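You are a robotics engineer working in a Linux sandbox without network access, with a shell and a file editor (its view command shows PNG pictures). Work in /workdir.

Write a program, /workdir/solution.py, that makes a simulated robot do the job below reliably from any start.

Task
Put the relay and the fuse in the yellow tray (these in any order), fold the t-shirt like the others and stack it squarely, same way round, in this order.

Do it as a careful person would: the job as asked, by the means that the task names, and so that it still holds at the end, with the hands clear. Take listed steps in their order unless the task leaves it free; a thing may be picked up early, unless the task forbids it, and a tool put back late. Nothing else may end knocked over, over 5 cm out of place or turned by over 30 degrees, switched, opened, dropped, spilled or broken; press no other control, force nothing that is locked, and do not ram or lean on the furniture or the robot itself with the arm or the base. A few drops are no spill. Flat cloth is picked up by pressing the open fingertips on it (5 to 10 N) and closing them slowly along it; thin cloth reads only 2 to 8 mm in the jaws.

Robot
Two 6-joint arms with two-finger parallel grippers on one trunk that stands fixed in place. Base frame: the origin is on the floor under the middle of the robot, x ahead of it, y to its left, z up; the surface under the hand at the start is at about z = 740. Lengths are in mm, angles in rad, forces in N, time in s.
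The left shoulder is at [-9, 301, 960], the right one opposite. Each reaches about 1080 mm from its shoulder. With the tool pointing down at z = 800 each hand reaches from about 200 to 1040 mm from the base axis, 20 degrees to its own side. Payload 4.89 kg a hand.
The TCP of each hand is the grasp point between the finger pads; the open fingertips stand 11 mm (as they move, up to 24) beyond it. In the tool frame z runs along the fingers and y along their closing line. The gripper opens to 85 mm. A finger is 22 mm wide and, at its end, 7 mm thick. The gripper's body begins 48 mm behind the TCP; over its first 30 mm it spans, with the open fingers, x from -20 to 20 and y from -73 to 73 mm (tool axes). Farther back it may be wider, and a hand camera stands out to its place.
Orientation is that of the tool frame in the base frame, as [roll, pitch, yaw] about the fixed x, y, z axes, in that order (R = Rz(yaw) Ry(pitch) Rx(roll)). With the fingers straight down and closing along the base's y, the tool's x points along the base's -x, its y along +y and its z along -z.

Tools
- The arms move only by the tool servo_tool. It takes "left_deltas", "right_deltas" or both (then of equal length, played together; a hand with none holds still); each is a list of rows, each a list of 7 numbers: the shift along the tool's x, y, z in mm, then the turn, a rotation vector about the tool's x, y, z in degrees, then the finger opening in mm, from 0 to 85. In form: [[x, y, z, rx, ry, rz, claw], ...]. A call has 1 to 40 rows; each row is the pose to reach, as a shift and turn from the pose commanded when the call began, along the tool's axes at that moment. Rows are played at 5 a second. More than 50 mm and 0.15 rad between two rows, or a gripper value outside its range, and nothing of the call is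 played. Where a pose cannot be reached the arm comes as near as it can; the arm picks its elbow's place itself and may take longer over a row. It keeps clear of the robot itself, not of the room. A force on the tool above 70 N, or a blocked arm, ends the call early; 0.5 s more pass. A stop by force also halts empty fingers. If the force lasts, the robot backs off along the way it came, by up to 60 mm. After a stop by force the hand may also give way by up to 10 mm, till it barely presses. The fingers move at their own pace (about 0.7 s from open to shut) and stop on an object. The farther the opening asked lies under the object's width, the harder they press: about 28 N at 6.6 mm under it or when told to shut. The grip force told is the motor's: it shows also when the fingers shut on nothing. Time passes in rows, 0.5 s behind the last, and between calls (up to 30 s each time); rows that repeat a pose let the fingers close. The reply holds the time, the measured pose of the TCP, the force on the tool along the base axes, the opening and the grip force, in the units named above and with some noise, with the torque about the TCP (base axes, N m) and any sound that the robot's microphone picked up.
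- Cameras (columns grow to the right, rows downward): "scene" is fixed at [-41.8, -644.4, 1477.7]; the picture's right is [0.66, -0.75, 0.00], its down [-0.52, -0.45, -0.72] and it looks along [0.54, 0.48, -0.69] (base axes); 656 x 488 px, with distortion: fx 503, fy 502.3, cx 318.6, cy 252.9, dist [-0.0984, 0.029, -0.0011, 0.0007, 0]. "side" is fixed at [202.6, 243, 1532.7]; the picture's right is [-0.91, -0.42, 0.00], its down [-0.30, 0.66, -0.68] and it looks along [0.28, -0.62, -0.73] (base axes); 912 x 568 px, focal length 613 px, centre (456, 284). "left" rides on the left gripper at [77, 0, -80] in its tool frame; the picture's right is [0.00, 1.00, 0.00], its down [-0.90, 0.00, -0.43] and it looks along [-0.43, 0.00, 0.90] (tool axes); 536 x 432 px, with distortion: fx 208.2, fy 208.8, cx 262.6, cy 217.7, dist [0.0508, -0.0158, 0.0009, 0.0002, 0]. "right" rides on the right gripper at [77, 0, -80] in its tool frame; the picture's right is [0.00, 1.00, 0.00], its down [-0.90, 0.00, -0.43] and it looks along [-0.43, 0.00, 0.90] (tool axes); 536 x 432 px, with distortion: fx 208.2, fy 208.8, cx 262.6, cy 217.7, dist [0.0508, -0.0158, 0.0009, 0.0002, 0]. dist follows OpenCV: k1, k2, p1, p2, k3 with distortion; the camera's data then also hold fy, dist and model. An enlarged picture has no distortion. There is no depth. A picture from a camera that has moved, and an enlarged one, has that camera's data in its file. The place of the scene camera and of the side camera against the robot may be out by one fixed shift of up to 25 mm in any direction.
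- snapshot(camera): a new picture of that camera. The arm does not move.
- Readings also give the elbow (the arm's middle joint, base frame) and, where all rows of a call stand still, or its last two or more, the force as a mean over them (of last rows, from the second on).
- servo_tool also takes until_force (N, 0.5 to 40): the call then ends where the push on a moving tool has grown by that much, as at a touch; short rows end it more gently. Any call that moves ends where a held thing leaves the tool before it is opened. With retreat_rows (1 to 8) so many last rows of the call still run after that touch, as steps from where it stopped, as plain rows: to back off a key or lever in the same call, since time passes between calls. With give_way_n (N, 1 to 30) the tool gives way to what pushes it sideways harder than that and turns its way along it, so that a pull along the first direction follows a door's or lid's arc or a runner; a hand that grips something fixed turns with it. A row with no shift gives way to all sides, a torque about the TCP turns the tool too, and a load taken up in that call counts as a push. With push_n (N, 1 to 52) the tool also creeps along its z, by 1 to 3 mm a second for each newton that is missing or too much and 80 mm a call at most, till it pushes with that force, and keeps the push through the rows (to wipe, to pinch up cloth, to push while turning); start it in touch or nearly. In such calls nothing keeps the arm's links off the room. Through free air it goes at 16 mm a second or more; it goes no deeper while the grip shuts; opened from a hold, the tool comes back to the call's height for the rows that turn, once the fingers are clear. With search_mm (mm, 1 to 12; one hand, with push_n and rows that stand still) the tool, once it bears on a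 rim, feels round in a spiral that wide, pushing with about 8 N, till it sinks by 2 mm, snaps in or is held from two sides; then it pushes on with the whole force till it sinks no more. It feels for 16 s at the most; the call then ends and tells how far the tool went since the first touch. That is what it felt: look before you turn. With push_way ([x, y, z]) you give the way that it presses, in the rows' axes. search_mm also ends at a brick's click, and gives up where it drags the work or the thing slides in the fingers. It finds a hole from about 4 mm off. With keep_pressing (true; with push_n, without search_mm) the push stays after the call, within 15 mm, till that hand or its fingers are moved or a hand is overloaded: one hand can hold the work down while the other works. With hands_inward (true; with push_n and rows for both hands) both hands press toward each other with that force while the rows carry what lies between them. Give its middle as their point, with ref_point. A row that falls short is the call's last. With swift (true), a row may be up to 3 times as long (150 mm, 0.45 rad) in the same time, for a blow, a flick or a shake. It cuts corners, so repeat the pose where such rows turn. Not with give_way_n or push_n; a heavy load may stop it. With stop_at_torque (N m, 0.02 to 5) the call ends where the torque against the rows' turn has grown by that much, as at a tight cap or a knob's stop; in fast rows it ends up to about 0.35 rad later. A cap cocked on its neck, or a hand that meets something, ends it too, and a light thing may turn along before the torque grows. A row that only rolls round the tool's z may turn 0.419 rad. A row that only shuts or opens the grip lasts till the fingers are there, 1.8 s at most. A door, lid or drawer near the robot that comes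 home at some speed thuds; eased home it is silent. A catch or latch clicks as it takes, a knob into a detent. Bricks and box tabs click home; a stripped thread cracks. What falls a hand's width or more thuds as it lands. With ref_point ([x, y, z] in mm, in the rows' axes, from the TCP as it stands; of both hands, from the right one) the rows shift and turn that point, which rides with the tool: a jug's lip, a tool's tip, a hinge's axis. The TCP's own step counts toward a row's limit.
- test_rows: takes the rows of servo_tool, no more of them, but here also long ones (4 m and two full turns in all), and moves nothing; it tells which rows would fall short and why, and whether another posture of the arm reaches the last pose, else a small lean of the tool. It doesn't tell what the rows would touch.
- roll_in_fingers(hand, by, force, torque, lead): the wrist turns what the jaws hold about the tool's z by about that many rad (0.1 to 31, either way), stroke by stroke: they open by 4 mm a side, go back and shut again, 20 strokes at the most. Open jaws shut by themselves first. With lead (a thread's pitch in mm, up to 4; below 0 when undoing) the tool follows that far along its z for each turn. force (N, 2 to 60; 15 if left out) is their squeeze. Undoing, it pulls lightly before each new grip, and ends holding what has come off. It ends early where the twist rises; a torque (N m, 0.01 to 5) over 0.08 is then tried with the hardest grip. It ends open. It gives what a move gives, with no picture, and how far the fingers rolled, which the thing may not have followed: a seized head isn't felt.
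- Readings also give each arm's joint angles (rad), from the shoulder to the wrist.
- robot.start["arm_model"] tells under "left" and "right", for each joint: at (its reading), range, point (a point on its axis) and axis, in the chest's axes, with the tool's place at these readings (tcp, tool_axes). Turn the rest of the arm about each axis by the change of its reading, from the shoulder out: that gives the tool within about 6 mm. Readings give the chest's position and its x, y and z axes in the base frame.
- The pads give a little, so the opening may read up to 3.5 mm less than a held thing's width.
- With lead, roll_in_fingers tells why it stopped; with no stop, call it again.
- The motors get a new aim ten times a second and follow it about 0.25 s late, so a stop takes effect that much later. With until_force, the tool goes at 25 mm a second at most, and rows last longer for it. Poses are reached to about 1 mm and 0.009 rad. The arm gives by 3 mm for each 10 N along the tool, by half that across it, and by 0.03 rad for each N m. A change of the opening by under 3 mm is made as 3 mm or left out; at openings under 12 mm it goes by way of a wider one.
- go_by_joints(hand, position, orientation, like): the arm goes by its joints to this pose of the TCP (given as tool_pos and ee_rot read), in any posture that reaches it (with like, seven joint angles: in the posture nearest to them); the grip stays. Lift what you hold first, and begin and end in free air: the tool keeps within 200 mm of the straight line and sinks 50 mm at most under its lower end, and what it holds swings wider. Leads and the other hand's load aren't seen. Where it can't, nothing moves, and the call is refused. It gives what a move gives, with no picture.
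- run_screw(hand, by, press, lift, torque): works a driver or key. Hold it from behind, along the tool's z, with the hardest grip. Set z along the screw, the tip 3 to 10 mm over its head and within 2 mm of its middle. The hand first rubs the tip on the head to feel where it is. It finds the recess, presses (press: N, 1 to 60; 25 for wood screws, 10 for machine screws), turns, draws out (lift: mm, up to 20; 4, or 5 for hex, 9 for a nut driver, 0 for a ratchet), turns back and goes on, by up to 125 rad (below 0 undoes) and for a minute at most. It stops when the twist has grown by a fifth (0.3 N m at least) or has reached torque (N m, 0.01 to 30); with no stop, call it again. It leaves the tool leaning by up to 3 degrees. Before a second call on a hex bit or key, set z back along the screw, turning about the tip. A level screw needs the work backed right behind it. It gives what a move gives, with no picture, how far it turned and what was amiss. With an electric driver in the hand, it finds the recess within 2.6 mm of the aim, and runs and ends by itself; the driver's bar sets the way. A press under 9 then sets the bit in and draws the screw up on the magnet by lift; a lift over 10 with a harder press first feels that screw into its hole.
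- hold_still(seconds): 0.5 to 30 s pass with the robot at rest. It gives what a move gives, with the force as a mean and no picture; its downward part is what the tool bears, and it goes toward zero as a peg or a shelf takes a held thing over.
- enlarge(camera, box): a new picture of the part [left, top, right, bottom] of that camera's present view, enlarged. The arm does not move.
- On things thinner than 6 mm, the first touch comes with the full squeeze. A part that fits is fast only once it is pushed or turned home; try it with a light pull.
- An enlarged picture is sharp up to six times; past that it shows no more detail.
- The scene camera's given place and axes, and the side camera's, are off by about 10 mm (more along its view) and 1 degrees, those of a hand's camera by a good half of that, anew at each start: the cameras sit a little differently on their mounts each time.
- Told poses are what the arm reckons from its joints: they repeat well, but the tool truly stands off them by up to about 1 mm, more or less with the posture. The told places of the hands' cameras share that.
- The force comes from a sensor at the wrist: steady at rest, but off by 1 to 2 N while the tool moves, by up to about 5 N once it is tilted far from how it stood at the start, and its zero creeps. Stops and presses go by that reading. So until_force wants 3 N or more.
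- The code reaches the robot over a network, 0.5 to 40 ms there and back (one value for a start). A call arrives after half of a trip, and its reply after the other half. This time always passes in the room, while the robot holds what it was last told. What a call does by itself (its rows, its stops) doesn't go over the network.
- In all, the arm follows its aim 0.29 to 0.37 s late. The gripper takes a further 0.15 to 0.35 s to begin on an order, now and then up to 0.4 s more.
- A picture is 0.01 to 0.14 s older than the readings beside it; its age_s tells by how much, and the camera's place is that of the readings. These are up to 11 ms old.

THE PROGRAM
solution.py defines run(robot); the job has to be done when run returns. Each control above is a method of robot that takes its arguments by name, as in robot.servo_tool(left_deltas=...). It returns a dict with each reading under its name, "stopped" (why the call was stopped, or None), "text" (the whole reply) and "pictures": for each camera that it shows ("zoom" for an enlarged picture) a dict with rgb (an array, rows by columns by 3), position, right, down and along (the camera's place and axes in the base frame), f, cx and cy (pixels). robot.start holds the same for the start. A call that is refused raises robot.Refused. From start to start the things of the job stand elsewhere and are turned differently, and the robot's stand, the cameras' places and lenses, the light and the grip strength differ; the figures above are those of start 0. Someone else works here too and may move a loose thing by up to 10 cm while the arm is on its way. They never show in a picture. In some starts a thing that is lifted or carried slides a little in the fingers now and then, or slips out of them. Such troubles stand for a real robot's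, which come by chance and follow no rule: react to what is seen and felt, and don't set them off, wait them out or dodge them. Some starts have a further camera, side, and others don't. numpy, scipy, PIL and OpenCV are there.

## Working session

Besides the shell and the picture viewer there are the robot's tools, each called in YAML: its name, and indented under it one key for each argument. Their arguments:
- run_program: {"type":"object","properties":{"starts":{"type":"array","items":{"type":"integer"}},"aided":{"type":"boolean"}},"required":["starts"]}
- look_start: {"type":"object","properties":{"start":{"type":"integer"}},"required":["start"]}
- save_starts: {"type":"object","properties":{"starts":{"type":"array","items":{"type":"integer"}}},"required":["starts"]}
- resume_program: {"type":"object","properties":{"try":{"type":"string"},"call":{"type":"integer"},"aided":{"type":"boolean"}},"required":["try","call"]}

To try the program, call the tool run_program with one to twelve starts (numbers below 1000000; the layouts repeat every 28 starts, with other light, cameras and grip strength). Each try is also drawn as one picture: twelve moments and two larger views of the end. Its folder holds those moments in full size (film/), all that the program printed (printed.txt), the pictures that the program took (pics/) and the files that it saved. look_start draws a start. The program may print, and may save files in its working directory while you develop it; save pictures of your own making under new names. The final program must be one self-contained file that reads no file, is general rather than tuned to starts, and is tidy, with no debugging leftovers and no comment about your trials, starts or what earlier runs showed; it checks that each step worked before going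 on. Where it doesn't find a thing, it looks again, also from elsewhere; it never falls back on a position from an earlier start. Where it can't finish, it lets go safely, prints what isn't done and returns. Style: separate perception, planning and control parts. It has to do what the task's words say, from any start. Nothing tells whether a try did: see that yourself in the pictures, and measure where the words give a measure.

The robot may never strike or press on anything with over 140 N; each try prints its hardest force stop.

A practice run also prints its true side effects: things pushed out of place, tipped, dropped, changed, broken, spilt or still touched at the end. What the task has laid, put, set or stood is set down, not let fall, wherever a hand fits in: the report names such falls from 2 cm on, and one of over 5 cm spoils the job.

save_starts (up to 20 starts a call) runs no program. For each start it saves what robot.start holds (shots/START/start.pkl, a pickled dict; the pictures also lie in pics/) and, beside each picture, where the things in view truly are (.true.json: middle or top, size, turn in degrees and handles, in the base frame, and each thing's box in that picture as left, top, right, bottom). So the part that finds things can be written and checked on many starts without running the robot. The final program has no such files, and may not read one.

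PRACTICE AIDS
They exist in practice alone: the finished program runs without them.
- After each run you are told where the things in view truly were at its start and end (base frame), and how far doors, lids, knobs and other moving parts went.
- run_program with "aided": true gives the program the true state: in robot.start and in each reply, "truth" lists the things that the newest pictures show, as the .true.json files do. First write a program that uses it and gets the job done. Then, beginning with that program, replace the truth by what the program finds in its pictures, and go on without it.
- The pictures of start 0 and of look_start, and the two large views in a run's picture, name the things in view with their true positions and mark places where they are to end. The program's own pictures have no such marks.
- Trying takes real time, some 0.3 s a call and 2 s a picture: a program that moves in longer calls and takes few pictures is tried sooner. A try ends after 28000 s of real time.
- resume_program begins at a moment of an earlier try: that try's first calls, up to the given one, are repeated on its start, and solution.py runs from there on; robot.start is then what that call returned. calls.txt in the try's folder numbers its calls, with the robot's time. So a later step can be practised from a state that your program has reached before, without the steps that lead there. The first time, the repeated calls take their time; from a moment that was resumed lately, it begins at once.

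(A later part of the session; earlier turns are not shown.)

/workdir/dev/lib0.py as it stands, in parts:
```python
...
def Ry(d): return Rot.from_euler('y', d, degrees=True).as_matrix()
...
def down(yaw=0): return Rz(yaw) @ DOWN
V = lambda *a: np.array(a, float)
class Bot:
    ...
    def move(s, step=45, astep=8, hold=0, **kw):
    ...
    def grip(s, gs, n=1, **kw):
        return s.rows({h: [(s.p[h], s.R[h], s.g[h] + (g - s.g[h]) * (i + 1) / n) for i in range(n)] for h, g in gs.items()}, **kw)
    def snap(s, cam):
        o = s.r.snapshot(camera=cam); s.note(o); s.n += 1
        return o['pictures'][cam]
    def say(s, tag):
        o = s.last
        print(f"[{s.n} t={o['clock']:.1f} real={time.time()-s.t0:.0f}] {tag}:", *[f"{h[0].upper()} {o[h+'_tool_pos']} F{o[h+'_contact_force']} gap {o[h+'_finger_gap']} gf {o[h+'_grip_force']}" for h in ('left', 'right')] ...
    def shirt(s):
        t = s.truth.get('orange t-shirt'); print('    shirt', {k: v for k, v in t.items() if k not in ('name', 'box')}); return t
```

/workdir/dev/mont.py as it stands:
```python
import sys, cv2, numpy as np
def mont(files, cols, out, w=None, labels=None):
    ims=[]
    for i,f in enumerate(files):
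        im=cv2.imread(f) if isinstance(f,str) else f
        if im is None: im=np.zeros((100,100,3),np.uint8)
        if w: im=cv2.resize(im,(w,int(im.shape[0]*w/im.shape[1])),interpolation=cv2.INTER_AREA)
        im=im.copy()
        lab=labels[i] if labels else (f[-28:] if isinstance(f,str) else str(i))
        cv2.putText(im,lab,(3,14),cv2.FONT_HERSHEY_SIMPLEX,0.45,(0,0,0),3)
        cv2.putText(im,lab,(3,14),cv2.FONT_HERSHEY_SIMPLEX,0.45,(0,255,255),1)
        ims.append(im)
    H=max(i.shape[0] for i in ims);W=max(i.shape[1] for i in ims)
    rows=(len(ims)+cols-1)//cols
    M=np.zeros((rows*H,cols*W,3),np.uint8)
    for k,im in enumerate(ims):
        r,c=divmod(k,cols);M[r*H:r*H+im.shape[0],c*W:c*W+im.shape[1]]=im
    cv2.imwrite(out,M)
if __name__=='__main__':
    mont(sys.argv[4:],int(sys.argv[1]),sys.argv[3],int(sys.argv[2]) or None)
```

```bash
cd /workdir; cat > dev/e2.py <<'E'
def run(robot):
    import os
    print('T0', time.time(), os.cpu_count())
    b = Bot(robot)
    t = b.shirt(); c = np.array(t['centre'])
    x = min(c[0] - 130, 600)
    o = b.move(right=(V(x, c[1] - 250, 1250), Ry(-10) @ down(0)), left=(V(x, max(c[1] + 300, 0), 1250), Ry(-10) @ down(0)))
    b.say('look'); b.snap('left'); b.snap('right')
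    z = robot.enlarge(camera='right', box=[134, 60, 402, 276])['pictures']['zoom']
    print({k: (v.shape if k == 'rgb' else v) for k, v in z.items()}); b.say('zoom')
    z = robot.enlarge(camera='right', box=[200, 100, 400, 160])['pictures']['zoom']
    print({k: (v.shape if k == 'rgb' else v) for k, v in z.items()}); b.say('zoom')
    b.grip({'left': 0, 'right': 0}); b.snap('left'); b.snap('right')
    b.say('shut')
    print('T1', time.time())
E
cat dev/lib0.py dev/e2.py > solution.py
```

```text
(no output)
```

run_program:
  starts: [0,2,3,5,8,10,11,12,13,15,17,20]
  aided: true

```text
start 0: the program ran to its end; ended at 5 s after 8 calls; force stops 0; side effects: none; picture: runs/004_start0/film.png
truly, at the start (base frame, mm): relay middle [383.0, -77.0, 758.0], turned -53.0 degrees; yellow tray top [540.0, -45.0, 744.0], turned -90.0 degrees; fuse middle [370.0, -205.0, 765.0], turned -26.0 degrees; orange t-shirt middle [533.0, -529.0, 785.0], its own corners (two of the hem, then the upper outer ends) [[536.0, -517.0, 795.0], [447.0, -535.0, 741.0], [512.0, -513.0, 741.0], [527.0, -654.0, 741.0]], the middle of its top edge [526.0, -567.0, 744.0], 13% lying open; yellow tray middle [540.0, -45.0, 755.0], turned -90.0 degrees; black plug middle [465.0, 193.0, 746.0], turned -90.0 degrees; wire reel middle [850.0, -15.0, 763.0], turned -90.0 degrees; blue plug middle [425.0, 205.0, 746.0], turned -90.0 degrees; link knob middle [582.0, 330.0, 830.0], turned to -45.0 degrees (shut -45.0, open 45.0); brown plug middle [385.0, 205.0, 746.0], turned -90.0 degrees; green plug middle [345.0, 193.0, 746.0], turned -90.0 degrees
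truly, at the end (base frame, mm): relay middle [383.0, -77.0, 758.0], turned -53.0 degrees; yellow tray top [540.0, -45.0, 744.0], turned -90.0 degrees; fuse middle [370.0, -205.0, 765.0], turned -26.0 degrees; orange t-shirt middle [533.0, -529.0, 785.0], its own corners (two of the hem, then the upper outer ends) [[536.0, -517.0, 795.0], [447.0, -535.0, 741.0], [512.0, -513.0, 741.0], [527.0, -654.0, 741.0]], the middle of its top edge [526.0, -567.0, 744.0], 13% lying open
truly, parts that move: link knob turns from -45 (shut) to 45 (open) degrees: -45 at the start, -45 to -45 on the way, -45 at the end
T0 1798264101.8041 2
    shirt {'centre': [533.0, -529.0, 785.0], 'corners': [[378.0, -569.0, 742.0], [573.0, -670.0, 741.0], [629.0, -492.0, 830.0], [478.0, -433.0, 741.0]], 'top_z': 873.0, 'own_corners': [[536.0, -517.0, 795.0], [447.0, -535.0, 741.0], [512.0, -513.0, 741.0], [527.0, -654.0, 741.0]], 'lies_open': 0.13, 'neck': [526.0, -567.0, 744.0]}
[1 t=2.1 real=3] look: L [402.6, -0.2, 1250.6] F[0.2, 0.5, 0.6] gap 85.3 gf 0.1 R [402.6, -779.1, 1250.0] F[-0.8, -0.5, 0.3] gap 85.3 gf 0.0
{'position': array([ 312.6, -779.1, 1315.7]), 'right': array([-0.0035,  1.    , -0.0036]), 'down': array([0.8118, 0.0048, 0.5839]), 'along': array([ 5.839e-01, -8.000e-04, -8.118e-01]), 'f': 424.5, 'cx': 257.5, 'cy': 314.8, 'age_s': 0.042, 'rgb': (434, 536, 3)}
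[3 t=2.1 real=6] zoom: L [402.6, -0.2, 1250.6] F[0.2, 0.5, 0.6] gap 85.3 gf 0.1 R [402.6, -779.1, 1250.0] F[-0.8, -0.5, 0.3] gap 85.3 gf 0.0
{'position': array([ 312.7, -779.1, 1315.6]), 'right': array([-0.0034,  1.    , -0.0037]), 'down': array([0.8118, 0.0048, 0.5838]), 'along': array([ 0.5838, -0.0009, -0.8119]), 'f': 567.3, 'cx': 169.2, 'cy': 451.4, 'age_s': 0.038, 'rgb': (434, 536, 3)}
[3 t=2.1 real=7] zoom: L [402.6, -0.2, 1250.6] F[0.2, 0.5, 0.6] gap 85.3 gf 0.1 R [402.6, -779.1, 1250.0] F[-0.8, -0.5, 0.3] gap 85.3 gf 0.0
[6 t=4.5 real=11] shut: L [402.6, -0.2, 1250.3] F[0.2, -0.1, 0.8] gap 0.0 gf 23.2 R [402.4, -779.2, 1250.0] F[-0.8, -0.1, 0.1] gap 0.0 gf 22.9
T1 1798264112.907911

start 2: the program ran to its end; ended at 4 s after 8 calls; force stops 0; side effects: none; picture: runs/004_start2/film.png
truly, at the start (base frame, mm): relay middle [602.0, 146.0, 758.0], turned 168.0 degrees; yellow tray top [790.0, 205.0, 744.0], turned -90.0 degrees; fuse middle [657.0, -46.0, 765.0], turned -28.0 degrees; orange t-shirt middle [885.0, -199.0, 785.0], its own corners (two of the hem, then the upper outer ends) [[889.0, -188.0, 795.0], [798.0, -194.0, 741.0], [865.0, -180.0, 741.0], [862.0, -323.0, 741.0]], the middle of its top edge [873.0, -236.0, 744.0], 13% lying open; yellow tray middle [790.0, 205.0, 755.0], turned -90.0 degrees; grey plug middle [555.0, 431.0, 746.0], turned -90.0 degrees; green plug middle [595.0, 443.0, 746.0], turned -90.0 degrees; brown plug middle [635.0, 455.0, 746.0], turned -90.0 degrees; black plug middle [715.0, 443.0, 746.0], turned -90.0 degrees; blue plug middle [675.0, 455.0, 746.0], turned -90.0 degrees
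truly, at the end (base frame, mm): relay middle [602.0, 146.0, 758.0], turned 168.0 degrees; yellow tray top [790.0, 205.0, 744.0], turned -90.0 degrees; fuse middle [657.0, -46.0, 765.0], turned -28.0 degrees; orange t-shirt middle [885.0, -199.0, 785.0], its own corners (two of the hem, then the upper outer ends) [[889.0, -188.0, 795.0], [798.0, -194.0, 741.0], [865.0, -180.0, 741.0], [862.0, -323.0, 741.0]], the middle of its top edge [873.0, -236.0, 744.0], 13% lying open
T0 1798264165.7048163 2
    shirt {'centre': [885.0, -199.0, 785.0], 'corners': [[726.0, -219.0, 742.0], [906.0, -344.0, 741.0], [986.0, -187.0, 826.0], [842.0, -98.0, 741.0]], 'top_z': 873.0, 'own_corners': [[889.0, -188.0, 795.0], [798.0, -194.0, 741.0], [865.0, -180.0, 741.0], [862.0, -323.0, 741.0]], 'lies_open': 0.13, 'neck': [873.0, -236.0, 744.0]}
[1 t=2.1 real=2] look: L [599.6, 100.5, 1250.3] F[-0.3, -0.3, 0.3] gap 85.0 gf 0.0 R [599.5, -449.3, 1249.8] F[0.5, 0.3, 0.3] gap 85.0 gf 0.1
{'position': array([ 510.3, -449.5, 1316.1]), 'right': array([-0.0037,  1.    ,  0.0027]), 'down': array([0.8162, 0.0015, 0.5778]), 'along': array([ 0.5778,  0.0043, -0.8162]), 'f': 424.5, 'cx': 257.5, 'cy': 314.8, 'age_s': 0.042, 'rgb': (434, 536, 3)}
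[3 t=2.1 real=5] zoom: L [599.6, 100.5, 1250.3] F[-0.3, -0.3, 0.3] gap 85.0 gf 0.0 R [599.5, -449.3, 1249.8] F[0.5, 0.3, 0.3] gap 85.0 gf 0.1
{'position': array([ 510.3, -449.6, 1316. ]), 'right': array([-0.0037,  1.    ,  0.0026]), 'down': array([0.8162, 0.0015, 0.5778]), 'along': array([ 0.5778,  0.0043, -0.8162]), 'f': 567.3, 'cx': 169.2, 'cy': 451.4, 'age_s': 0.052, 'rgb': (434, 536, 3)}
[3 t=2.1 real=5] zoom: L [599.6, 100.5, 1250.3] F[-0.3, -0.3, 0.3] gap 85.0 gf 0.0 R [599.5, -449.3, 1249.8] F[0.5, 0.3, 0.3] gap 85.0 gf 0.1
[6 t=4.0 real=10] shut: L [599.6, 100.8, 1250.1] F[-0.4, -0.6, 0.1] gap 0.0 gf 25.7 R [599.9, -449.7, 1249.5] F[0.3, 0.2, 0.7] gap 0.0 gf 17.7
T1 1798264175.346786

start 3: the program ran to its end; ended at 4 s after 8 calls; force stops 0; side effects: none; picture: runs/004_start3/film.png
truly, at the start (base frame, mm): relay middle [652.0, 81.0, 758.0], turned -57.0 degrees; yellow tray top [890.0, 255.0, 744.0], turned -90.0 degrees; fuse middle [642.0, 184.0, 765.0], turned -98.0 degrees; orange t-shirt middle [956.0, -98.0, 785.0], its own corners (two of the hem, then the upper outer ends) [[954.0, -86.0, 795.0], [876.0, -132.0, 741.0], [930.0, -90.0, 741.0], [991.0, -218.0, 741.0]], the middle of its top edge [962.0, -136.0, 744.0], 13% lying open; grey plug middle [655.0, 481.0, 746.0], turned -90.0 degrees
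truly, at the end (base frame, mm): relay middle [652.0, 81.0, 758.0], turned -57.0 degrees; yellow tray top [890.0, 255.0, 744.0], turned -90.0 degrees; fuse middle [642.0, 184.0, 765.0], turned -98.0 degrees; orange t-shirt middle [956.0, -98.0, 785.0], its own corners (two of the hem, then the upper outer ends) [[954.0, -86.0, 795.0], [876.0, -132.0, 741.0], [930.0, -90.0, 741.0], [991.0, -218.0, 741.0]], the middle of its top edge [962.0, -136.0, 744.0], 13% lying open
T0 1798264100.9391947 2
    shirt {'centre': [956.0, -98.0, 785.0], 'corners': [[823.0, -187.0, 742.0], [1039.0, -218.0, 741.0], [1034.0, -32.0, 830.0], [872.0, -26.0, 741.0]], 'top_z': 873.0, 'own_corners': [[954.0, -86.0, 795.0], [876.0, -132.0, 741.0], [930.0, -90.0, 741.0], [991.0, -218.0, 741.0]], 'lies_open': 0.13, 'neck': [962.0, -136.0, 744.0]}
[1 t=1.9 real=3] look: L [599.6, 201.7, 1250.2] F[0.1, 0.4, -0.6] gap 85.1 gf 0.0 R [600.5, -348.6, 1250.7] F[-0.1, 0.3, -0.2] gap 85.1 gf 0.1
{'position': array([ 511.4, -349.7, 1316.7]), 'right': array([-3.2e-03,  1.0e+00,  5.0e-04]), 'down': array([0.8152, 0.0023, 0.5791]), 'along': array([ 0.5791,  0.0022, -0.8152]), 'f': 424.5, 'cx': 257.5, 'cy': 314.8, 'age_s': 0.024, 'rgb': (434, 536, 3)}
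[3 t=1.9 real=5] zoom: L [599.6, 201.7, 1250.2] F[0.1, 0.4, -0.6] gap 85.1 gf 0.0 R [600.5, -348.6, 1250.7] F[-0.1, 0.3, -0.2] gap 85.1 gf 0.1
{'position': array([ 511.3, -349.7, 1316.7]), 'right': array([-3.2e-03,  1.0e+00,  4.0e-04]), 'down': array([0.8153, 0.0023, 0.579 ]), 'along': array([ 0.579 ,  0.0021, -0.8153]), 'f': 567.3, 'cx': 169.2, 'cy': 451.4, 'age_s': 0.044, 'rgb': (434, 536, 3)}
[3 t=1.9 real=6] zoom: L [599.6, 201.7, 1250.2] F[0.1, 0.4, -0.6] gap 85.1 gf 0.0 R [600.5, -348.6, 1250.7] F[-0.1, 0.3, -0.2] gap 85.1 gf 0.1
[6 t=3.9 real=10] shut: L [599.6, 201.8, 1250.0] F[-0.4, 0.8, -0.1] gap 0.0 gf 22.9 R [600.4, -348.2, 1250.4] F[-0.3, 0.3, 0.1] gap 0.0 gf 22.2
T1 1798264110.84667

start 5: the program ran to its end; ended at 4 s after 8 calls; force stops 0; side effects: none; picture: runs/004_start5/film.png
truly, at the start (base frame, mm): relay middle [418.0, 399.0, 758.0], turned 98.0 degrees; yellow tray top [416.0, 224.0, 744.0], turned 46.0 degrees; fuse middle [263.0, 252.0, 765.0], turned 157.0 degrees; orange t-shirt middle [618.0, -68.0, 785.0], its own corners (two of the hem, then the upper outer ends) [[619.0, -56.0, 795.0], [533.0, -83.0, 741.0], [595.0, -54.0, 741.0], [626.0, -193.0, 741.0]], the middle of its top edge [616.0, -107.0, 744.0], 13% lying open; link knob middle [582.0, 730.0, 830.0], turned to -45.0 degrees (shut -45.0, open 45.0); black plug middle [465.0, 593.0, 746.0], turned -90.0 degrees; blue plug middle [425.0, 605.0, 746.0], turned -90.0 degrees; brown plug middle [385.0, 605.0, 746.0], turned -90.0 degrees; green plug middle [345.0, 593.0, 746.0], turned -90.0 degrees; grey plug middle [305.0, 581.0, 746.0], turned -90.0 degrees
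truly, at the end (base frame, mm): relay middle [418.0, 399.0, 758.0], turned 98.0 degrees; yellow tray top [416.0, 224.0, 744.0], turned 46.0 degrees; fuse middle [263.0, 252.0, 765.0], turned 157.0 degrees; orange t-shirt middle [618.0, -68.0, 785.0], its own corners (two of the hem, then the upper outer ends) [[619.0, -56.0, 795.0], [533.0, -83.0, 741.0], [595.0, -54.0, 741.0], [626.0, -193.0, 741.0]], the middle of its top edge [616.0, -107.0, 744.0], 13% lying open
truly, parts that move: link knob turns from -45 (shut) to 45 (open) degrees: -45 at the start, -45 to -45 on the way, -45 at the end
T0 1798264099.4565265 2
    shirt {'centre': [618.0, -68.0, 785.0], 'corners': [[469.0, -125.0, 742.0], [673.0, -204.0, 741.0], [710.0, -21.0, 830.0], [553.0, 21.0, 741.0]], 'top_z': 873.0, 'own_corners': [[619.0, -56.0, 795.0], [533.0, -83.0, 741.0], [595.0, -54.0, 741.0], [626.0, -193.0, 741.0]], 'lies_open': 0.13, 'neck': [616.0, -107.0, 744.0]}
[1 t=2.3 real=3] look: L [488.2, 231.2, 1249.8] F[1.1, 0.0, 1.2] gap 85.2 gf 0.0 R [487.3, -317.9, 1250.2] F[0.2, -0.2, -1.7] gap 85.2 gf 0.0
{'position': array([ 397.1, -318. , 1316. ]), 'right': array([-2.5e-03,  1.0e+00, -9.0e-04]), 'down': array([0.8123, 0.0026, 0.5834]), 'along': array([ 5.834e-01,  7.000e-04, -8.123e-01]), 'f': 424.5, 'cx': 257.5, 'cy': 314.8, 'age_s': 0.123, 'rgb': (434, 536, 3)}
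[3 t=2.3 real=6] zoom: L [488.2, 231.2, 1249.8] F[1.1, 0.0, 1.2] gap 85.2 gf 0.0 R [487.3, -317.9, 1250.2] F[0.2, -0.2, -1.7] gap 85.2 gf 0.0
{'position': array([ 397.2, -318. , 1316. ]), 'right': array([-0.0025,  1.    , -0.0011]), 'down': array([0.8124, 0.0027, 0.5832]), 'along': array([ 5.832e-01,  5.000e-04, -8.124e-01]), 'f': 567.3, 'cx': 169.2, 'cy': 451.4, 'age_s': 0.12, 'rgb': (434, 536, 3)}
[3 t=2.3 real=7] zoom: L [488.2, 231.2, 1249.8] F[1.1, 0.0, 1.2] gap 85.2 gf 0.0 R [487.3, -317.9, 1250.2] F[0.2, -0.2, -1.7] gap 85.2 gf 0.0
[6 t=4.3 real=11] shut: L [488.2, 231.4, 1249.9] F[0.8, 0.2, 0.8] gap 0.0 gf 29.6 R [487.4, -317.7, 1250.2] F[0.2, 0.7, -1.7] gap 0.0 gf 30.0
T1 1798264110.4266803

start 8: the program ran to its end; ended at 4 s after 8 calls; force stops 0; side effects: none; picture: runs/004_start8/film.png
truly, at the start (base frame, mm): relay middle [580.0, 264.0, 758.0], turned -17.0 degrees; yellow tray top [550.0, 429.0, 744.0], turned 88.0 degrees; fuse middle [433.0, 370.0, 765.0], turned 85.0 degrees; orange t-shirt middle [746.0, 93.0, 785.0], its own corners (two of the hem, then the upper outer ends) [[741.0, 104.0, 795.0], [678.0, 40.0, 741.0], [719.0, 94.0, 741.0], [811.0, -14.0, 741.0]], the middle of its top edge [762.0, 58.0, 744.0], 13% lying open; yellow tray middle [550.0, 429.0, 755.0], turned 88.0 degrees; grey plug middle [455.0, 731.0, 746.0], turned -90.0 degrees; green plug middle [495.0, 743.0, 746.0], turned -90.0 degrees; brown plug middle [535.0, 755.0, 746.0], turned -90.0 degrees; blue plug middle [575.0, 755.0, 746.0], turned -90.0 degrees; black plug middle [615.0, 743.0, 746.0], turned -90.0 degrees; link knob middle [732.0, 880.0, 830.0], turned to -45.0 degrees (shut -45.0, open 45.0)
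truly, at the end (base frame, mm): relay middle [580.0, 264.0, 758.0], turned -17.0 degrees; yellow tray top [550.0, 429.0, 744.0], turned 88.0 degrees; fuse middle [433.0, 370.0, 765.0], turned 85.0 degrees; orange t-shirt middle [746.0, 93.0, 785.0], its own corners (two of the hem, then the upper outer ends) [[741.0, 104.0, 795.0], [678.0, 40.0, 741.0], [719.0, 94.0, 741.0], [811.0, -14.0, 741.0]], the middle of its top edge [762.0, 58.0, 744.0], 13% lying open
truly, parts that move: link knob turns from -45 (shut) to 45 (open) degrees: -45 at the start, -45 to -45 on the way, -45 at the end
T0 1798264161.5718675 2
    shirt {'centre': [746.0, 93.0, 785.0], 'corners': [[647.0, 141.0, 741.0], [641.0, -27.0, 742.0], [858.0, -1.0, 741.0], [805.0, 177.0, 830.0]], 'top_z': 873.0, 'own_corners': [[741.0, 104.0, 795.0], [678.0, 40.0, 741.0], [719.0, 94.0, 741.0], [811.0, -14.0, 741.0]], 'lies_open': 0.13, 'neck': [762.0, 58.0, 744.0]}
[1 t=2.0 real=3] look: L [600.3, 392.7, 1249.2] F[0.8, 0.2, 0.0] gap 85.2 gf 0.1 R [600.0, -157.1, 1249.9] F[0.9, 0.0, 0.6] gap 85.2 gf 0.1
{'position': array([ 509.9, -157.8, 1316.3]), 'right': array([-2.e-04,  1.e+00,  2.e-04]), 'down': array([8.156e-01, 1.000e-04, 5.786e-01]), 'along': array([ 5.786e-01,  4.000e-04, -8.156e-01]), 'f': 424.5, 'cx': 257.5, 'cy': 314.8, 'age_s': 0.028, 'rgb': (434, 536, 3)}
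[3 t=2.0 real=6] zoom: L [600.3, 392.7, 1249.2] F[0.8, 0.2, 0.0] gap 85.2 gf 0.1 R [600.0, -157.1, 1249.9] F[0.9, 0.0, 0.6] gap 85.2 gf 0.1
{'position': array([ 509.8, -157.9, 1316.3]), 'right': array([-1.e-04,  1.e+00,  2.e-04]), 'down': array([8.155e-01, 1.000e-04, 5.787e-01]), 'along': array([ 5.787e-01,  3.000e-04, -8.155e-01]), 'f': 567.3, 'cx': 169.2, 'cy': 451.4, 'age_s': 0.038, 'rgb': (434, 536, 3)}
[3 t=2.0 real=6] zoom: L [600.3, 392.7, 1249.2] F[0.8, 0.2, 0.0] gap 85.2 gf 0.1 R [600.0, -157.1, 1249.9] F[0.9, 0.0, 0.6] gap 85.2 gf 0.1
[6 t=4.0 real=11] shut: L [599.7, 392.6, 1249.8] F[1.1, -0.1, -0.1] gap 0.0 gf 16.3 R [599.8, -156.9, 1250.1] F[0.3, 0.6, 0.2] gap 0.0 gf 16.0
T1 1798264172.0799406

start 10: the program ran to its end; ended at 5 s after 8 calls; force stops 0; side effects: none; picture: runs/004_start10/film.png
truly, at the start (base frame, mm): relay middle [434.0, -175.0, 758.0], turned -73.0 degrees; yellow tray top [690.0, -195.0, 744.0], turned -90.0 degrees; fuse middle [575.0, -114.0, 765.0], turned 175.0 degrees; orange t-shirt middle [752.0, -612.0, 785.0], its own corners (two of the hem, then the upper outer ends) [[749.0, -600.0, 795.0], [676.0, -654.0, 741.0], [725.0, -607.0, 741.0], [798.0, -729.0, 741.0]], the middle of its top edge [761.0, -649.0, 744.0], 13% lying open; grey plug middle [455.0, 31.0, 746.0], turned -90.0 degrees; green plug middle [495.0, 43.0, 746.0], turned -90.0 degrees; brown plug middle [535.0, 55.0, 746.0], turned -90.0 degrees; blue plug middle [575.0, 55.0, 746.0], turned -90.0 degrees; black plug middle [615.0, 43.0, 746.0], turned -90.0 degrees; link knob middle [732.0, 180.0, 830.0], turned to -45.0 degrees (shut -45.0, open 45.0); yellow tray middle [690.0, -195.0, 755.0], turned -90.0 degrees
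truly, at the end (base frame, mm): relay middle [434.0, -175.0, 758.0], turned -73.0 degrees; yellow tray top [690.0, -195.0, 744.0], turned -90.0 degrees; fuse middle [575.0, -114.0, 765.0], turned 175.0 degrees; orange t-shirt middle [752.0, -612.0, 785.0], its own corners (two of the hem, then the upper outer ends) [[749.0, -600.0, 795.0], [676.0, -654.0, 741.0], [725.0, -607.0, 741.0], [798.0, -729.0, 741.0]], the middle of its top edge [761.0, -649.0, 744.0], 13% lying open
truly, parts that move: link knob turns from -45 (shut) to 45 (open) degrees: -45 at the start, -45 to -45 on the way, -45 at the end
T0 1798264166.5071476 2
    shirt {'centre': [752.0, -612.0, 785.0], 'corners': [[628.0, -713.0, 742.0], [846.0, -724.0, 741.0], [824.0, -539.0, 830.0], [662.0, -549.0, 741.0]], 'top_z': 873.0, 'own_corners': [[749.0, -600.0, 795.0], [676.0, -654.0, 741.0], [725.0, -607.0, 741.0], [798.0, -729.0, 741.0]], 'lies_open': 0.13, 'neck': [761.0, -649.0, 744.0]}
[1 t=2.7 real=3] look: L [599.9, 0.1, 1250.3] F[-0.1, 0.1, 0.5] gap 85.2 gf 0.1 R [599.1, -862.4, 1249.8] F[0.0, 0.7, -0.2] gap 85.2 gf 0.2
{'position': array([ 509.1, -862.4, 1315.7]), 'right': array([-0.0016,  1.    ,  0.0027]), 'down': array([ 8.138e-01, -3.000e-04,  5.811e-01]), 'along': array([ 0.5811,  0.0032, -0.8138]), 'f': 424.5, 'cx': 257.5, 'cy': 314.8, 'age_s': 0.034, 'rgb': (434, 536, 3)}
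[3 t=2.7 real=6] zoom: L [599.9, 0.1, 1250.3] F[-0.1, 0.1, 0.5] gap 85.2 gf 0.1 R [599.1, -862.4, 1249.8] F[0.0, 0.7, -0.2] gap 85.2 gf 0.2
{'position': array([ 509.2, -862.4, 1315.7]), 'right': array([-0.0016,  1.    ,  0.0026]), 'down': array([ 8.138e-01, -3.000e-04,  5.812e-01]), 'along': array([ 0.5812,  0.0031, -0.8138]), 'f': 567.3, 'cx': 169.2, 'cy': 451.4, 'age_s': 0.021, 'rgb': (434, 536, 3)}
[3 t=2.7 real=7] zoom: L [599.9, 0.1, 1250.3] F[-0.1, 0.1, 0.5] gap 85.2 gf 0.1 R [599.1, -862.4, 1249.8] F[0.0, 0.7, -0.2] gap 85.2 gf 0.2
[6 t=4.7 real=11] shut: L [599.8, 0.5, 1250.3] F[-0.5, 0.0, 0.7] gap 0.0 gf 17.1 R [599.3, -862.3, 1249.5] F[-0.3, 0.7, 0.0] gap 0.0 gf 15.9
T1 1798264177.1108992

start 11: the program ran to its end; ended at 5 s after 8 calls; force stops 0; side effects: none; picture: runs/004_start11/film.png
truly, at the start (base frame, mm): relay middle [727.0, -333.0, 758.0], turned -29.0 degrees; yellow tray top [790.0, -195.0, 744.0], turned -90.0 degrees; fuse middle [557.0, -388.0, 765.0], turned 175.0 degrees; orange t-shirt middle [860.0, -689.0, 785.0], its own corners (two of the hem, then the upper outer ends) [[860.0, -677.0, 795.0], [775.0, -707.0, 741.0], [836.0, -676.0, 741.0], [872.0, -814.0, 741.0]], the middle of its top edge [859.0, -728.0, 744.0], 13% lying open; grey plug middle [555.0, 31.0, 746.0], turned -90.0 degrees; green plug middle [595.0, 43.0, 746.0], turned -90.0 degrees; brown plug middle [635.0, 55.0, 746.0], turned -90.0 degrees; blue plug middle [675.0, 55.0, 746.0], turned -90.0 degrees; black plug middle [715.0, 43.0, 746.0], turned -90.0 degrees
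truly, at the end (base frame, mm): relay middle [727.0, -333.0, 758.0], turned -29.0 degrees; yellow tray top [790.0, -195.0, 744.0], turned -90.0 degrees; fuse middle [557.0, -388.0, 765.0], turned 175.0 degrees; orange t-shirt middle [860.0, -689.0, 785.0], its own corners (two of the hem, then the upper outer ends) [[860.0, -677.0, 795.0], [775.0, -707.0, 741.0], [836.0, -676.0, 741.0], [872.0, -814.0, 741.0]], the middle of its top edge [859.0, -728.0, 744.0], 13% lying open
T0 1798264166.209725 2
    shirt {'centre': [860.0, -689.0, 785.0], 'corners': [[713.0, -751.0, 742.0], [919.0, -823.0, 741.0], [954.0, -651.0, 826.0], [792.0, -603.0, 741.0]], 'top_z': 873.0, 'own_corners': [[860.0, -677.0, 795.0], [775.0, -707.0, 741.0], [836.0, -676.0, 741.0], [872.0, -814.0, 741.0]], 'lies_open': 0.13, 'neck': [859.0, -728.0, 744.0]}
[1 t=2.9 real=4] look: L [600.1, -0.1, 1250.0] F[0.4, 0.2, -0.6] gap 85.1 gf 0.0 R [599.2, -939.7, 1249.9] F[-0.3, -0.7, 0.1] gap 85.1 gf 0.0
{'position': array([ 509.5, -940.7, 1315. ]), 'right': array([-0.0031,  1.    ,  0.0012]), 'down': array([0.8141, 0.0018, 0.5806]), 'along': array([ 0.5806,  0.0027, -0.8141]), 'f': 424.5, 'cx': 257.5, 'cy': 314.8, 'age_s': 0.027, 'rgb': (434, 536, 3)}
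[3 t=2.9 real=7] zoom: L [600.1, -0.1, 1250.0] F[0.4, 0.2, -0.6] gap 85.1 gf 0.0 R [599.2, -939.7, 1249.9] F[-0.3, -0.7, 0.1] gap 85.1 gf 0.0
{'position': array([ 509.6, -940.8, 1314.8]), 'right': array([-0.003 ,  1.    ,  0.0014]), 'down': array([0.8142, 0.0016, 0.5806]), 'along': array([ 0.5806,  0.0029, -0.8142]), 'f': 567.3, 'cx': 169.2, 'cy': 451.4, 'age_s': 0.047, 'rgb': (434, 536, 3)}
[3 t=2.9 real=8] zoom: L [600.1, -0.1, 1250.0] F[0.4, 0.2, -0.6] gap 85.1 gf 0.0 R [599.2, -939.7, 1249.9] F[-0.3, -0.7, 0.1] gap 85.1 gf 0.0
[6 t=5.0 real=12] shut: L [599.7, -0.5, 1250.0] F[0.4, 0.2, 0.1] gap 0.0 gf 16.9 R [599.8, -939.5, 1249.6] F[-0.4, 0.6, -0.2] gap 0.0 gf 16.6
T1 1798264178.3043826

start 12: the program ran to its end; ended at 4 s after 8 calls; force stops 0; side effects: none; picture: runs/004_start12/film.png
truly, at the start (base frame, mm): relay middle [581.0, 163.0, 758.0], turned 116.0 degrees; yellow tray top [790.0, 255.0, 744.0], turned -90.0 degrees; fuse middle [651.0, 127.0, 765.0], turned -135.0 degrees; orange t-shirt middle [878.0, -174.0, 785.0], its own corners (two of the hem, then the upper outer ends) [[879.0, -162.0, 795.0], [793.0, -189.0, 741.0], [855.0, -161.0, 741.0], [885.0, -300.0, 741.0]], the middle of its top edge [875.0, -213.0, 744.0], 13% lying open; yellow tray middle [790.0, 255.0, 755.0], turned -90.0 degrees; green plug middle [595.0, 493.0, 746.0], turned -90.0 degrees; black plug middle [715.0, 493.0, 746.0], turned -90.0 degrees; brown plug middle [635.0, 505.0, 746.0], turned -90.0 degrees; grey plug middle [555.0, 481.0, 746.0], turned -90.0 degrees; blue plug middle [675.0, 505.0, 746.0], turned -90.0 degrees; link knob middle [832.0, 630.0, 830.0], turned to -45.0 degrees (shut -45.0, open 45.0); folded orange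 t-shirt middle [740.0, -549.0, 769.0], turned -105.0 degrees; folded orange t-shirt middle [754.0, -543.0, 749.0], turned -108.0 degrees
truly, at the end (base frame, mm): relay middle [581.0, 163.0, 758.0], turned 116.0 degrees; yellow tray top [790.0, 255.0, 744.0], turned -90.0 degrees; fuse middle [651.0, 127.0, 765.0], turned -135.0 degrees; orange t-shirt middle [878.0, -174.0, 785.0], its own corners (two of the hem, then the upper outer ends) [[879.0, -162.0, 795.0], [793.0, -189.0, 741.0], [855.0, -161.0, 741.0], [885.0, -300.0, 741.0]], the middle of its top edge [875.0, -213.0, 744.0], 13% lying open
truly, parts that move: link knob turns from -45 (shut) to 45 (open) degrees: -45 at the start, -45 to -45 on the way, -45 at the end
T0 1798264099.2091901 2
    shirt {'centre': [878.0, -174.0, 785.0], 'corners': [[728.0, -231.0, 742.0], [932.0, -310.0, 741.0], [970.0, -128.0, 830.0], [813.0, -85.0, 741.0]], 'top_z': 873.0, 'own_corners': [[879.0, -162.0, 795.0], [793.0, -189.0, 741.0], [855.0, -161.0, 741.0], [885.0, -300.0, 741.0]], 'lies_open': 0.13, 'neck': [875.0, -213.0, 744.0]}
[1 t=2.1 real=3] look: L [600.3, 125.5, 1249.6] F[0.1, -0.3, -1.2] gap 85.3 gf 0.1 R [600.1, -424.3, 1249.8] F[0.3, 0.1, 0.0] gap 85.3 gf 0.0
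{'position': array([ 510.7, -425.7, 1315.8]), 'right': array([-0.0038,  1.    ,  0.0044]), 'down': array([8.155e-01, 5.000e-04, 5.789e-01]), 'along': array([ 0.5788,  0.0058, -0.8155]), 'f': 424.5, 'cx': 257.5, 'cy': 314.8, 'age_s': 0.087, 'rgb': (434, 536, 3)}
[3 t=2.1 real=6] zoom: L [600.3, 125.5, 1249.6] F[0.1, -0.3, -1.2] gap 85.3 gf 0.1 R [600.1, -424.3, 1249.8] F[0.3, 0.1, 0.0] gap 85.3 gf 0.0
{'position': array([ 510.7, -425.5, 1315.9]), 'right': array([-0.0038,  1.    ,  0.0042]), 'down': array([8.155e-01, 6.000e-04, 5.789e-01]), 'along': array([ 0.5788,  0.0057, -0.8155]), 'f': 567.3, 'cx': 169.2, 'cy': 451.4, 'age_s': 0.094, 'rgb': (434, 536, 3)}
[3 t=2.1 real=7] zoom: L [600.3, 125.5, 1249.6] F[0.1, -0.3, -1.2] gap 85.3 gf 0.1 R [600.1, -424.3, 1249.8] F[0.3, 0.1, 0.0] gap 85.3 gf 0.0
[6 t=4.1 real=11] shut: L [600.3, 126.1, 1250.2] F[-0.3, -0.7, -1.0] gap 0.0 gf 21.8 R [600.1, -424.4, 1249.8] F[0.1, 0.7, 0.3] gap 0.0 gf 20.4
T1 1798264110.481253

start 13: the program ran to its end; ended at 4 s after 8 calls; force stops 0; side effects: none; picture: runs/004_start13/film.png
truly, at the start (base frame, mm): relay middle [636.0, 82.0, 758.0], turned -123.0 degrees; yellow tray top [607.0, 403.0, 744.0], turned -173.0 degrees; fuse middle [776.0, 85.0, 765.0], turned 151.0 degrees; orange t-shirt middle [840.0, -154.0, 785.0], its own corners (two of the hem, then the upper outer ends) [[842.0, -142.0, 795.0], [754.0, -160.0, 741.0], [818.0, -138.0, 741.0], [834.0, -278.0, 741.0]], the middle of its top edge [833.0, -192.0, 744.0], 13% lying open; yellow tray middle [607.0, 403.0, 755.0], turned -173.0 degrees; grey plug middle [555.0, 581.0, 746.0], turned -90.0 degrees; green plug middle [595.0, 593.0, 746.0], turned -90.0 degrees; brown plug middle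 [635.0, 605.0, 746.0], turned -90.0 degrees; blue plug middle [675.0, 605.0, 746.0], turned -90.0 degrees; black plug middle [715.0, 593.0, 746.0], turned -90.0 degrees
truly, at the end (base frame, mm): relay middle [636.0, 82.0, 758.0], turned -123.0 degrees; yellow tray top [607.0, 403.0, 744.0], turned -173.0 degrees; fuse middle [776.0, 85.0, 765.0], turned 151.0 degrees; orange t-shirt middle [840.0, -154.0, 785.0], its own corners (two of the hem, then the upper outer ends) [[842.0, -142.0, 795.0], [754.0, -160.0, 741.0], [818.0, -138.0, 741.0], [834.0, -278.0, 741.0]], the middle of its top edge [833.0, -192.0, 744.0], 13% lying open
T0 1798264154.230001 2
    shirt {'centre': [840.0, -154.0, 785.0], 'corners': [[685.0, -194.0, 742.0], [880.0, -293.0, 741.0], [936.0, -117.0, 830.0], [784.0, -59.0, 741.0]], 'top_z': 873.0, 'own_corners': [[842.0, -142.0, 795.0], [754.0, -160.0, 741.0], [818.0, -138.0, 741.0], [834.0, -278.0, 741.0]], 'lies_open': 0.13, 'neck': [833.0, -192.0, 744.0]}
[1 t=2.3 real=3] look: L [600.2, 145.8, 1249.2] F[0.2, -0.8, -0.8] gap 85.3 gf 0.1 R [600.1, -404.0, 1249.3] F[0.2, 0.7, -1.4] gap 85.3 gf 0.1
{'position': array([ 509.9, -404.6, 1315.9]), 'right': array([-0.0063,  1.    , -0.002 ]), 'down': array([0.815 , 0.0063, 0.5794]), 'along': array([ 0.5794,  0.002 , -0.815 ]), 'f': 424.5, 'cx': 257.5, 'cy': 314.8, 'age_s': 0.023, 'rgb': (434, 536, 3)}
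[3 t=2.3 real=6] zoom: L [600.2, 145.8, 1249.2] F[0.2, -0.8, -0.8] gap 85.3 gf 0.1 R [600.1, -404.0, 1249.3] F[0.2, 0.7, -1.4] gap 85.3 gf 0.1
{'position': array([ 509.9, -404.7, 1315.9]), 'right': array([-0.0062,  1.    , -0.0021]), 'down': array([0.815 , 0.0063, 0.5794]), 'along': array([ 0.5794,  0.0019, -0.815 ]), 'f': 567.3, 'cx': 169.2, 'cy': 451.4, 'age_s': 0.033, 'rgb': (434, 536, 3)}
[3 t=2.3 real=7] zoom: L [600.2, 145.8, 1249.2] F[0.2, -0.8, -0.8] gap 85.3 gf 0.1 R [600.1, -404.0, 1249.3] F[0.2, 0.7, -1.4] gap 85.3 gf 0.1
[6 t=4.3 real=12] shut: L [600.1, 145.8, 1249.5] F[0.8, -0.3, -1.6] gap 0.0 gf 27.1 R [600.2, -403.7, 1250.1] F[-0.3, 1.1, -1.1] gap 0.0 gf 29.4
T1 1798264165.8549032

start 15: the program ran to its end; ended at 4 s after 8 calls; force stops 0; side effects: none; picture: runs/004_start15/film.png
truly, at the start (base frame, mm): relay middle [281.0, 80.0, 758.0], turned -112.0 degrees; yellow tray top [490.0, 105.0, 744.0], turned -90.0 degrees; fuse middle [427.0, -60.0, 765.0], turned 65.0 degrees; orange t-shirt middle [493.0, -345.0, 785.0], its own corners (two of the hem, then the upper outer ends) [[493.0, -333.0, 795.0], [410.0, -368.0, 741.0], [469.0, -333.0, 741.0], [512.0, -469.0, 741.0]], the middle of its top edge [494.0, -383.0, 744.0], 13% lying open; wire reel middle [800.0, 135.0, 763.0], turned -90.0 degrees; yellow tray middle [490.0, 105.0, 755.0], turned -90.0 degrees; link knob middle [532.0, 480.0, 830.0], turned to -45.0 degrees (shut -45.0, open 45.0); black plug middle [415.0, 343.0, 746.0], turned -90.0 degrees
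truly, at the end (base frame, mm): relay middle [281.0, 80.0, 758.0], turned -112.0 degrees; yellow tray top [490.0, 105.0, 744.0], turned -90.0 degrees; fuse middle [427.0, -60.0, 765.0], turned 65.0 degrees; orange t-shirt middle [493.0, -345.0, 785.0], its own corners (two of the hem, then the upper outer ends) [[493.0, -333.0, 795.0], [410.0, -368.0, 741.0], [469.0, -333.0, 741.0], [512.0, -469.0, 741.0]], the middle of its top edge [494.0, -383.0, 744.0], 13% lying open
truly, parts that move: link knob turns from -45 (shut) to 45 (open) degrees: -45 at the start, -45 to -45 on the way, -45 at the end
T0 1798264096.3157246 2
    shirt {'centre': [493.0, -345.0, 785.0], 'corners': [[350.0, -415.0, 742.0], [560.0, -475.0, 741.0], [580.0, -290.0, 830.0], [420.0, -263.0, 741.0]], 'top_z': 873.0, 'own_corners': [[493.0, -333.0, 795.0], [410.0, -368.0, 741.0], [469.0, -333.0, 741.0], [512.0, -469.0, 741.0]], 'lies_open': 0.13, 'neck': [494.0, -383.0, 744.0]}
[1 t=2.5 real=4] look: L [363.2, -0.4, 1249.9] F[0.1, -0.4, -0.7] gap 85.2 gf 0.1 R [363.0, -594.8, 1249.7] F[0.6, 0.4, -1.3] gap 85.2 gf 0.1
{'position': array([ 272.9, -594.7, 1316. ]), 'right': array([-0.0019,  1.    ,  0.002 ]), 'down': array([8.143e-01, 4.000e-04, 5.803e-01]), 'along': array([ 0.5803,  0.0027, -0.8143]), 'f': 424.5, 'cx': 257.5, 'cy': 314.8, 'age_s': 0.021, 'rgb': (434, 536, 3)}
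[3 t=2.5 real=7] zoom: L [363.2, -0.4, 1249.9] F[0.1, -0.4, -0.7] gap 85.2 gf 0.1 R [363.0, -594.8, 1249.7] F[0.6, 0.4, -1.3] gap 85.2 gf 0.1
{'position': array([ 272.9, -594.7, 1316. ]), 'right': array([-0.0019,  1.    ,  0.002 ]), 'down': array([8.143e-01, 4.000e-04, 5.803e-01]), 'along': array([ 0.5803,  0.0027, -0.8143]), 'f': 567.3, 'cx': 169.2, 'cy': 451.4, 'age_s': 0.021, 'rgb': (434, 536, 3)}
[3 t=2.5 real=7] zoom: L [363.2, -0.4, 1249.9] F[0.1, -0.4, -0.7] gap 85.2 gf 0.1 R [363.0, -594.8, 1249.7] F[0.6, 0.4, -1.3] gap 85.2 gf 0.1
[6 t=4.3 real=11] shut: L [363.1, -0.2, 1250.1] F[-1.0, -0.1, -0.5] gap 0.0 gf 25.6 R [362.9, -595.0, 1249.7] F[0.4, 0.7, -1.2] gap 0.0 gf 28.4
T1 1798264107.765222

start 17: the program ran to its end; ended at 4 s after 8 calls; force stops 0; side effects: none; picture: runs/004_start17/film.png
truly, at the start (base frame, mm): relay middle [505.0, 166.0, 758.0], turned -178.0 degrees; yellow tray top [740.0, 255.0, 744.0], turned -90.0 degrees; fuse middle [623.0, 175.0, 765.0], turned 59.0 degrees; orange t-shirt middle [727.0, -170.0, 785.0], its own corners (two of the hem, then the upper outer ends) [[721.0, -159.0, 795.0], [663.0, -229.0, 741.0], [700.0, -171.0, 741.0], [801.0, -271.0, 741.0]], the middle of its top edge [745.0, -204.0, 744.0], 13% lying open; yellow tray middle [740.0, 255.0, 755.0], turned -90.0 degrees
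truly, at the end (base frame, mm): relay middle [505.0, 166.0, 758.0], turned -178.0 degrees; yellow tray top [740.0, 255.0, 744.0], turned -90.0 degrees; fuse middle [623.0, 175.0, 765.0], turned 59.0 degrees; orange t-shirt middle [727.0, -170.0, 785.0], its own corners (two of the hem, then the upper outer ends) [[721.0, -159.0, 795.0], [663.0, -229.0, 741.0], [700.0, -171.0, 741.0], [801.0, -271.0, 741.0]], the middle of its top edge [745.0, -204.0, 744.0], 13% lying open
T0 1798264102.4710262 2
    shirt {'centre': [727.0, -170.0, 785.0], 'corners': [[624.0, -130.0, 741.0], [631.0, -298.0, 742.0], [846.0, -255.0, 741.0], [779.0, -81.0, 830.0]], 'top_z': 873.0, 'own_corners': [[721.0, -159.0, 795.0], [663.0, -229.0, 741.0], [700.0, -171.0, 741.0], [801.0, -271.0, 741.0]], 'lies_open': 0.13, 'neck': [745.0, -204.0, 744.0]}
[1 t=2.1 real=3] look: L [597.5, 129.8, 1250.1] F[-0.6, -0.8, -0.6] gap 85.3 gf 0.1 R [597.1, -420.0, 1249.9] F[0.5, 0.9, -1.2] gap 85.3 gf 0.2
{'position': array([ 507. , -420.3, 1316.3]), 'right': array([-0.0023,  1.    ,  0.0028]), 'down': array([8.158e-01, 2.000e-04, 5.784e-01]), 'along': array([ 0.5784,  0.0036, -0.8158]), 'f': 424.5, 'cx': 257.5, 'cy': 314.8, 'age_s': 0.107, 'rgb': (434, 536, 3)}
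[3 t=2.1 real=5] zoom: L [597.5, 129.8, 1250.1] F[-0.6, -0.8, -0.6] gap 85.3 gf 0.1 R [597.1, -420.0, 1249.9] F[0.5, 0.9, -1.2] gap 85.3 gf 0.2
{'position': array([ 507. , -420.3, 1316.3]), 'right': array([-0.0023,  1.    ,  0.0028]), 'down': array([8.158e-01, 2.000e-04, 5.783e-01]), 'along': array([ 0.5783,  0.0036, -0.8158]), 'f': 567.3, 'cx': 169.2, 'cy': 451.4, 'age_s': 0.117, 'rgb': (434, 536, 3)}
[3 t=2.1 real=6] zoom: L [597.5, 129.8, 1250.1] F[-0.6, -0.8, -0.6] gap 85.3 gf 0.1 R [597.1, -420.0, 1249.9] F[0.5, 0.9, -1.2] gap 85.3 gf 0.2
[6 t=4.0 real=10] shut: L [597.0, 129.8, 1249.8] F[-0.2, -1.2, -0.5] gap 0.0 gf 32.0 R [596.8, -419.9, 1250.0] F[0.8, 0.2, -1.4] gap 0.0 gf 32.5
T1 1798264112.69708

start 20: the program ran to its end; ended at 4 s after 8 calls; force stops 0; side effects: none; picture: runs/004_start20/film.png
truly, at the start (base frame, mm): relay middle [368.0, 305.0, 758.0], turned 129.0 degrees; yellow tray top [490.0, 205.0, 744.0], turned -90.0 degrees; fuse middle [331.0, 95.0, 765.0], turned 166.0 degrees; orange t-shirt middle [530.0, -185.0, 785.0], its own corners (two of the hem, then the upper outer ends) [[530.0, -173.0, 795.0], [447.0, -210.0, 741.0], [505.0, -175.0, 741.0], [552.0, -309.0, 741.0]], the middle of its top edge [532.0, -224.0, 744.0], 13% lying open; yellow tray middle [490.0, 205.0, 755.0], turned -90.0 degrees; link knob middle [532.0, 580.0, 830.0], turned to -45.0 degrees (shut -45.0, open 45.0); wire reel middle [800.0, 235.0, 763.0], turned -90.0 degrees; black plug middle [415.0, 443.0, 746.0], turned -90.0 degrees; blue plug middle [375.0, 455.0, 746.0], turned -90.0 degrees
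truly, at the end (base frame, mm): relay middle [368.0, 305.0, 758.0], turned 129.0 degrees; yellow tray top [490.0, 205.0, 744.0], turned -90.0 degrees; fuse middle [331.0, 95.0, 765.0], turned 166.0 degrees; orange t-shirt middle [530.0, -185.0, 785.0], its own corners (two of the hem, then the upper outer ends) [[530.0, -173.0, 795.0], [447.0, -210.0, 741.0], [505.0, -175.0, 741.0], [552.0, -309.0, 741.0]], the middle of its top edge [532.0, -224.0, 744.0], 13% lying open
truly, parts that move: link knob turns from -45 (shut) to 45 (open) degrees: -45 at the start, -45 to -45 on the way, -45 at the end
T0 1798264168.0549555 2
    shirt {'centre': [530.0, -185.0, 785.0], 'corners': [[388.0, -259.0, 742.0], [600.0, -314.0, 741.0], [615.0, -128.0, 830.0], [455.0, -105.0, 741.0]], 'top_z': 873.0, 'own_corners': [[530.0, -173.0, 795.0], [447.0, -210.0, 741.0], [505.0, -175.0, 741.0], [552.0, -309.0, 741.0]], 'lies_open': 0.13, 'neck': [532.0, -224.0, 744.0]}
[1 t=2.2 real=3] look: L [399.8, 115.3, 1250.2] F[0.6, -0.2, 0.1] gap 85.2 gf 0.2 R [399.6, -434.5, 1249.7] F[-0.2, -0.3, 0.0] gap 85.2 gf 0.1
{'position': array([ 309.5, -435.5, 1315.8]), 'right': array([2.0e-04, 1.0e+00, 2.3e-03]), 'down': array([ 0.8136, -0.0015,  0.5814]), 'along': array([ 0.5814,  0.0018, -0.8136]), 'f': 424.5, 'cx': 257.5, 'cy': 314.8, 'age_s': 0.045, 'rgb': (434, 536, 3)}
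[3 t=2.2 real=6] zoom: L [399.8, 115.3, 1250.2] F[0.6, -0.2, 0.1] gap 85.2 gf 0.2 R [399.6, -434.5, 1249.7] F[-0.2, -0.3, 0.0] gap 85.2 gf 0.1
{'position': array([ 309.4, -435.4, 1315.8]), 'right': array([2.e-04, 1.e+00, 2.e-03]), 'down': array([ 0.8137, -0.0013,  0.5813]), 'along': array([ 0.5813,  0.0015, -0.8137]), 'f': 567.3, 'cx': 169.2, 'cy': 451.4, 'age_s': 0.042, 'rgb': (434, 536, 3)}
[3 t=2.2 real=7] zoom: L [399.8, 115.3, 1250.2] F[0.6, -0.2, 0.1] gap 85.2 gf 0.2 R [399.6, -434.5, 1249.7] F[-0.2, -0.3, 0.0] gap 85.2 gf 0.1
[6 t=4.2 real=11] shut: L [399.9, 115.0, 1250.1] F[-0.2, -0.3, -0.3] gap 0.0 gf 21.8 R [399.4, -434.5, 1249.8] F[-1.5, -0.1, 0.1] gap 0.0 gf 22.2
T1 1798264178.960481
```

```bash
cd /workdir; grep -h -E "^T[01]" runs/*/printed.txt | paste - -; cat runs/*_start0/printed.txt
```

```text
T0 1798264101.8041 2	T1 1798264112.907911
T0 1798264166.5071476 2	T1 1798264177.1108992
T0 1798264166.209725 2	T1 1798264178.3043826
T0 1798264099.2091901 2	T1 1798264110.481253
T0 1798264154.230001 2	T1 1798264165.8549032
T0 1798264096.3157246 2	T1 1798264107.765222
T0 1798264102.4710262 2	T1 1798264112.69708
T0 1798264165.7048163 2	T1 1798264175.346786
T0 1798264168.0549555 2	T1 1798264178.960481
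T0 1798264100.9391947 2	T1 1798264110.84667
T0 1798264099.4565265 2	T1 1798264110.4266803
T0 1798264161.5718675 2	T1 1798264172.0799406
T0 1798264101.8041 2
    shirt {'centre': [533.0, -529.0, 785.0], 'corners': [[378.0, -569.0, 742.0], [573.0, -670.0, 741.0], [629.0, -492.0, 830.0], [478.0, -433.0, 741.0]], 'top_z': 873.0, 'own_corners': [[536.0, -517.0, 795.0], [447.0, -535.0, 741.0], [512.0, -513.0, 741.0], [527.0, -654.0, 741.0]], 'lies_open': 0.13, 'neck': [526.0, -567.0, 744.0]}
[1 t=2.1 real=3] look: L [402.6, -0.2, 1250.6] F[0.2, 0.5, 0.6] gap 85.3 gf 0.1 R [402.6, -779.1, 1250.0] F[-0.8, -0.5, 0.3] gap 85.3 gf 0.0
{'position': array([ 312.6, -779.1, 1315.7]), 'right': array([-0.0035,  1.    , -0.0036]), 'down': array([0.8118, 0.0048, 0.5839]), 'along': array([ 5.839e-01, -8.000e-04, -8.118e-01]), 'f': 424.5, 'cx': 257.5, 'cy': 314.8, 'age_s': 0.042, 'rgb': (434, 536, 3)}
[3 t=2.1 real=6] zoom: L [402.6, -0.2, 1250.6] F[0.2, 0.5, 0.6] gap 85.3 gf 0.1 R [402.6, -779.1, 1250.0] F[-0.8, -0.5, 0.3] gap 85.3 gf 0.0
{'position': array([ 312.7, -779.1, 1315.6]), 'right': array([-0.0034,  1.    , -0.0037]), 'down': array([0.8118, 0.0048, 0.5838]), 'along': array([ 0.5838, -0.0009, -0.8119]), 'f': 567.3, 'cx': 169.2, 'cy': 451.4, 'age_s': 0.038, 'rgb': (434, 536, 3)}
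[3 t=2.1 real=7] zoom: L [402.6, -0.2, 1250.6] F[0.2, 0.5, 0.6] gap 85.3 gf 0.1 R [402.6, -779.1, 1250.0] F[-0.8, -0.5, 0.3] gap 85.3 gf 0.0
[6 t=4.5 real=11] shut: L [402.6, -0.2, 1250.3] F[0.2, -0.1, 0.8] gap 0.0 gf 23.2 R [402.4, -779.2, 1250.0] F[-0.8, -0.1, 0.1] gap 0.0 gf 22.9
T1 1798264112.907911
```

```bash
cd /workdir; ls runs/004_start17/pics; cd runs/004_start17/pics; python3 /workdir/dev/mont.py 3 0 /workdir/view/a.jpg $(ls *.png | grep -v 000_)
```

```text
000_left.json
000_left.png
000_right.json
000_right.png
000_scene.json
000_scene.png
000_side.json
000_side.png
002_left.json
002_left.png
003_right.json
003_right.png
004_zoom.json
004_zoom.png
005_zoom.json
005_zoom.png
007_left.json
007_left.png
008_right.json
008_right.png
```

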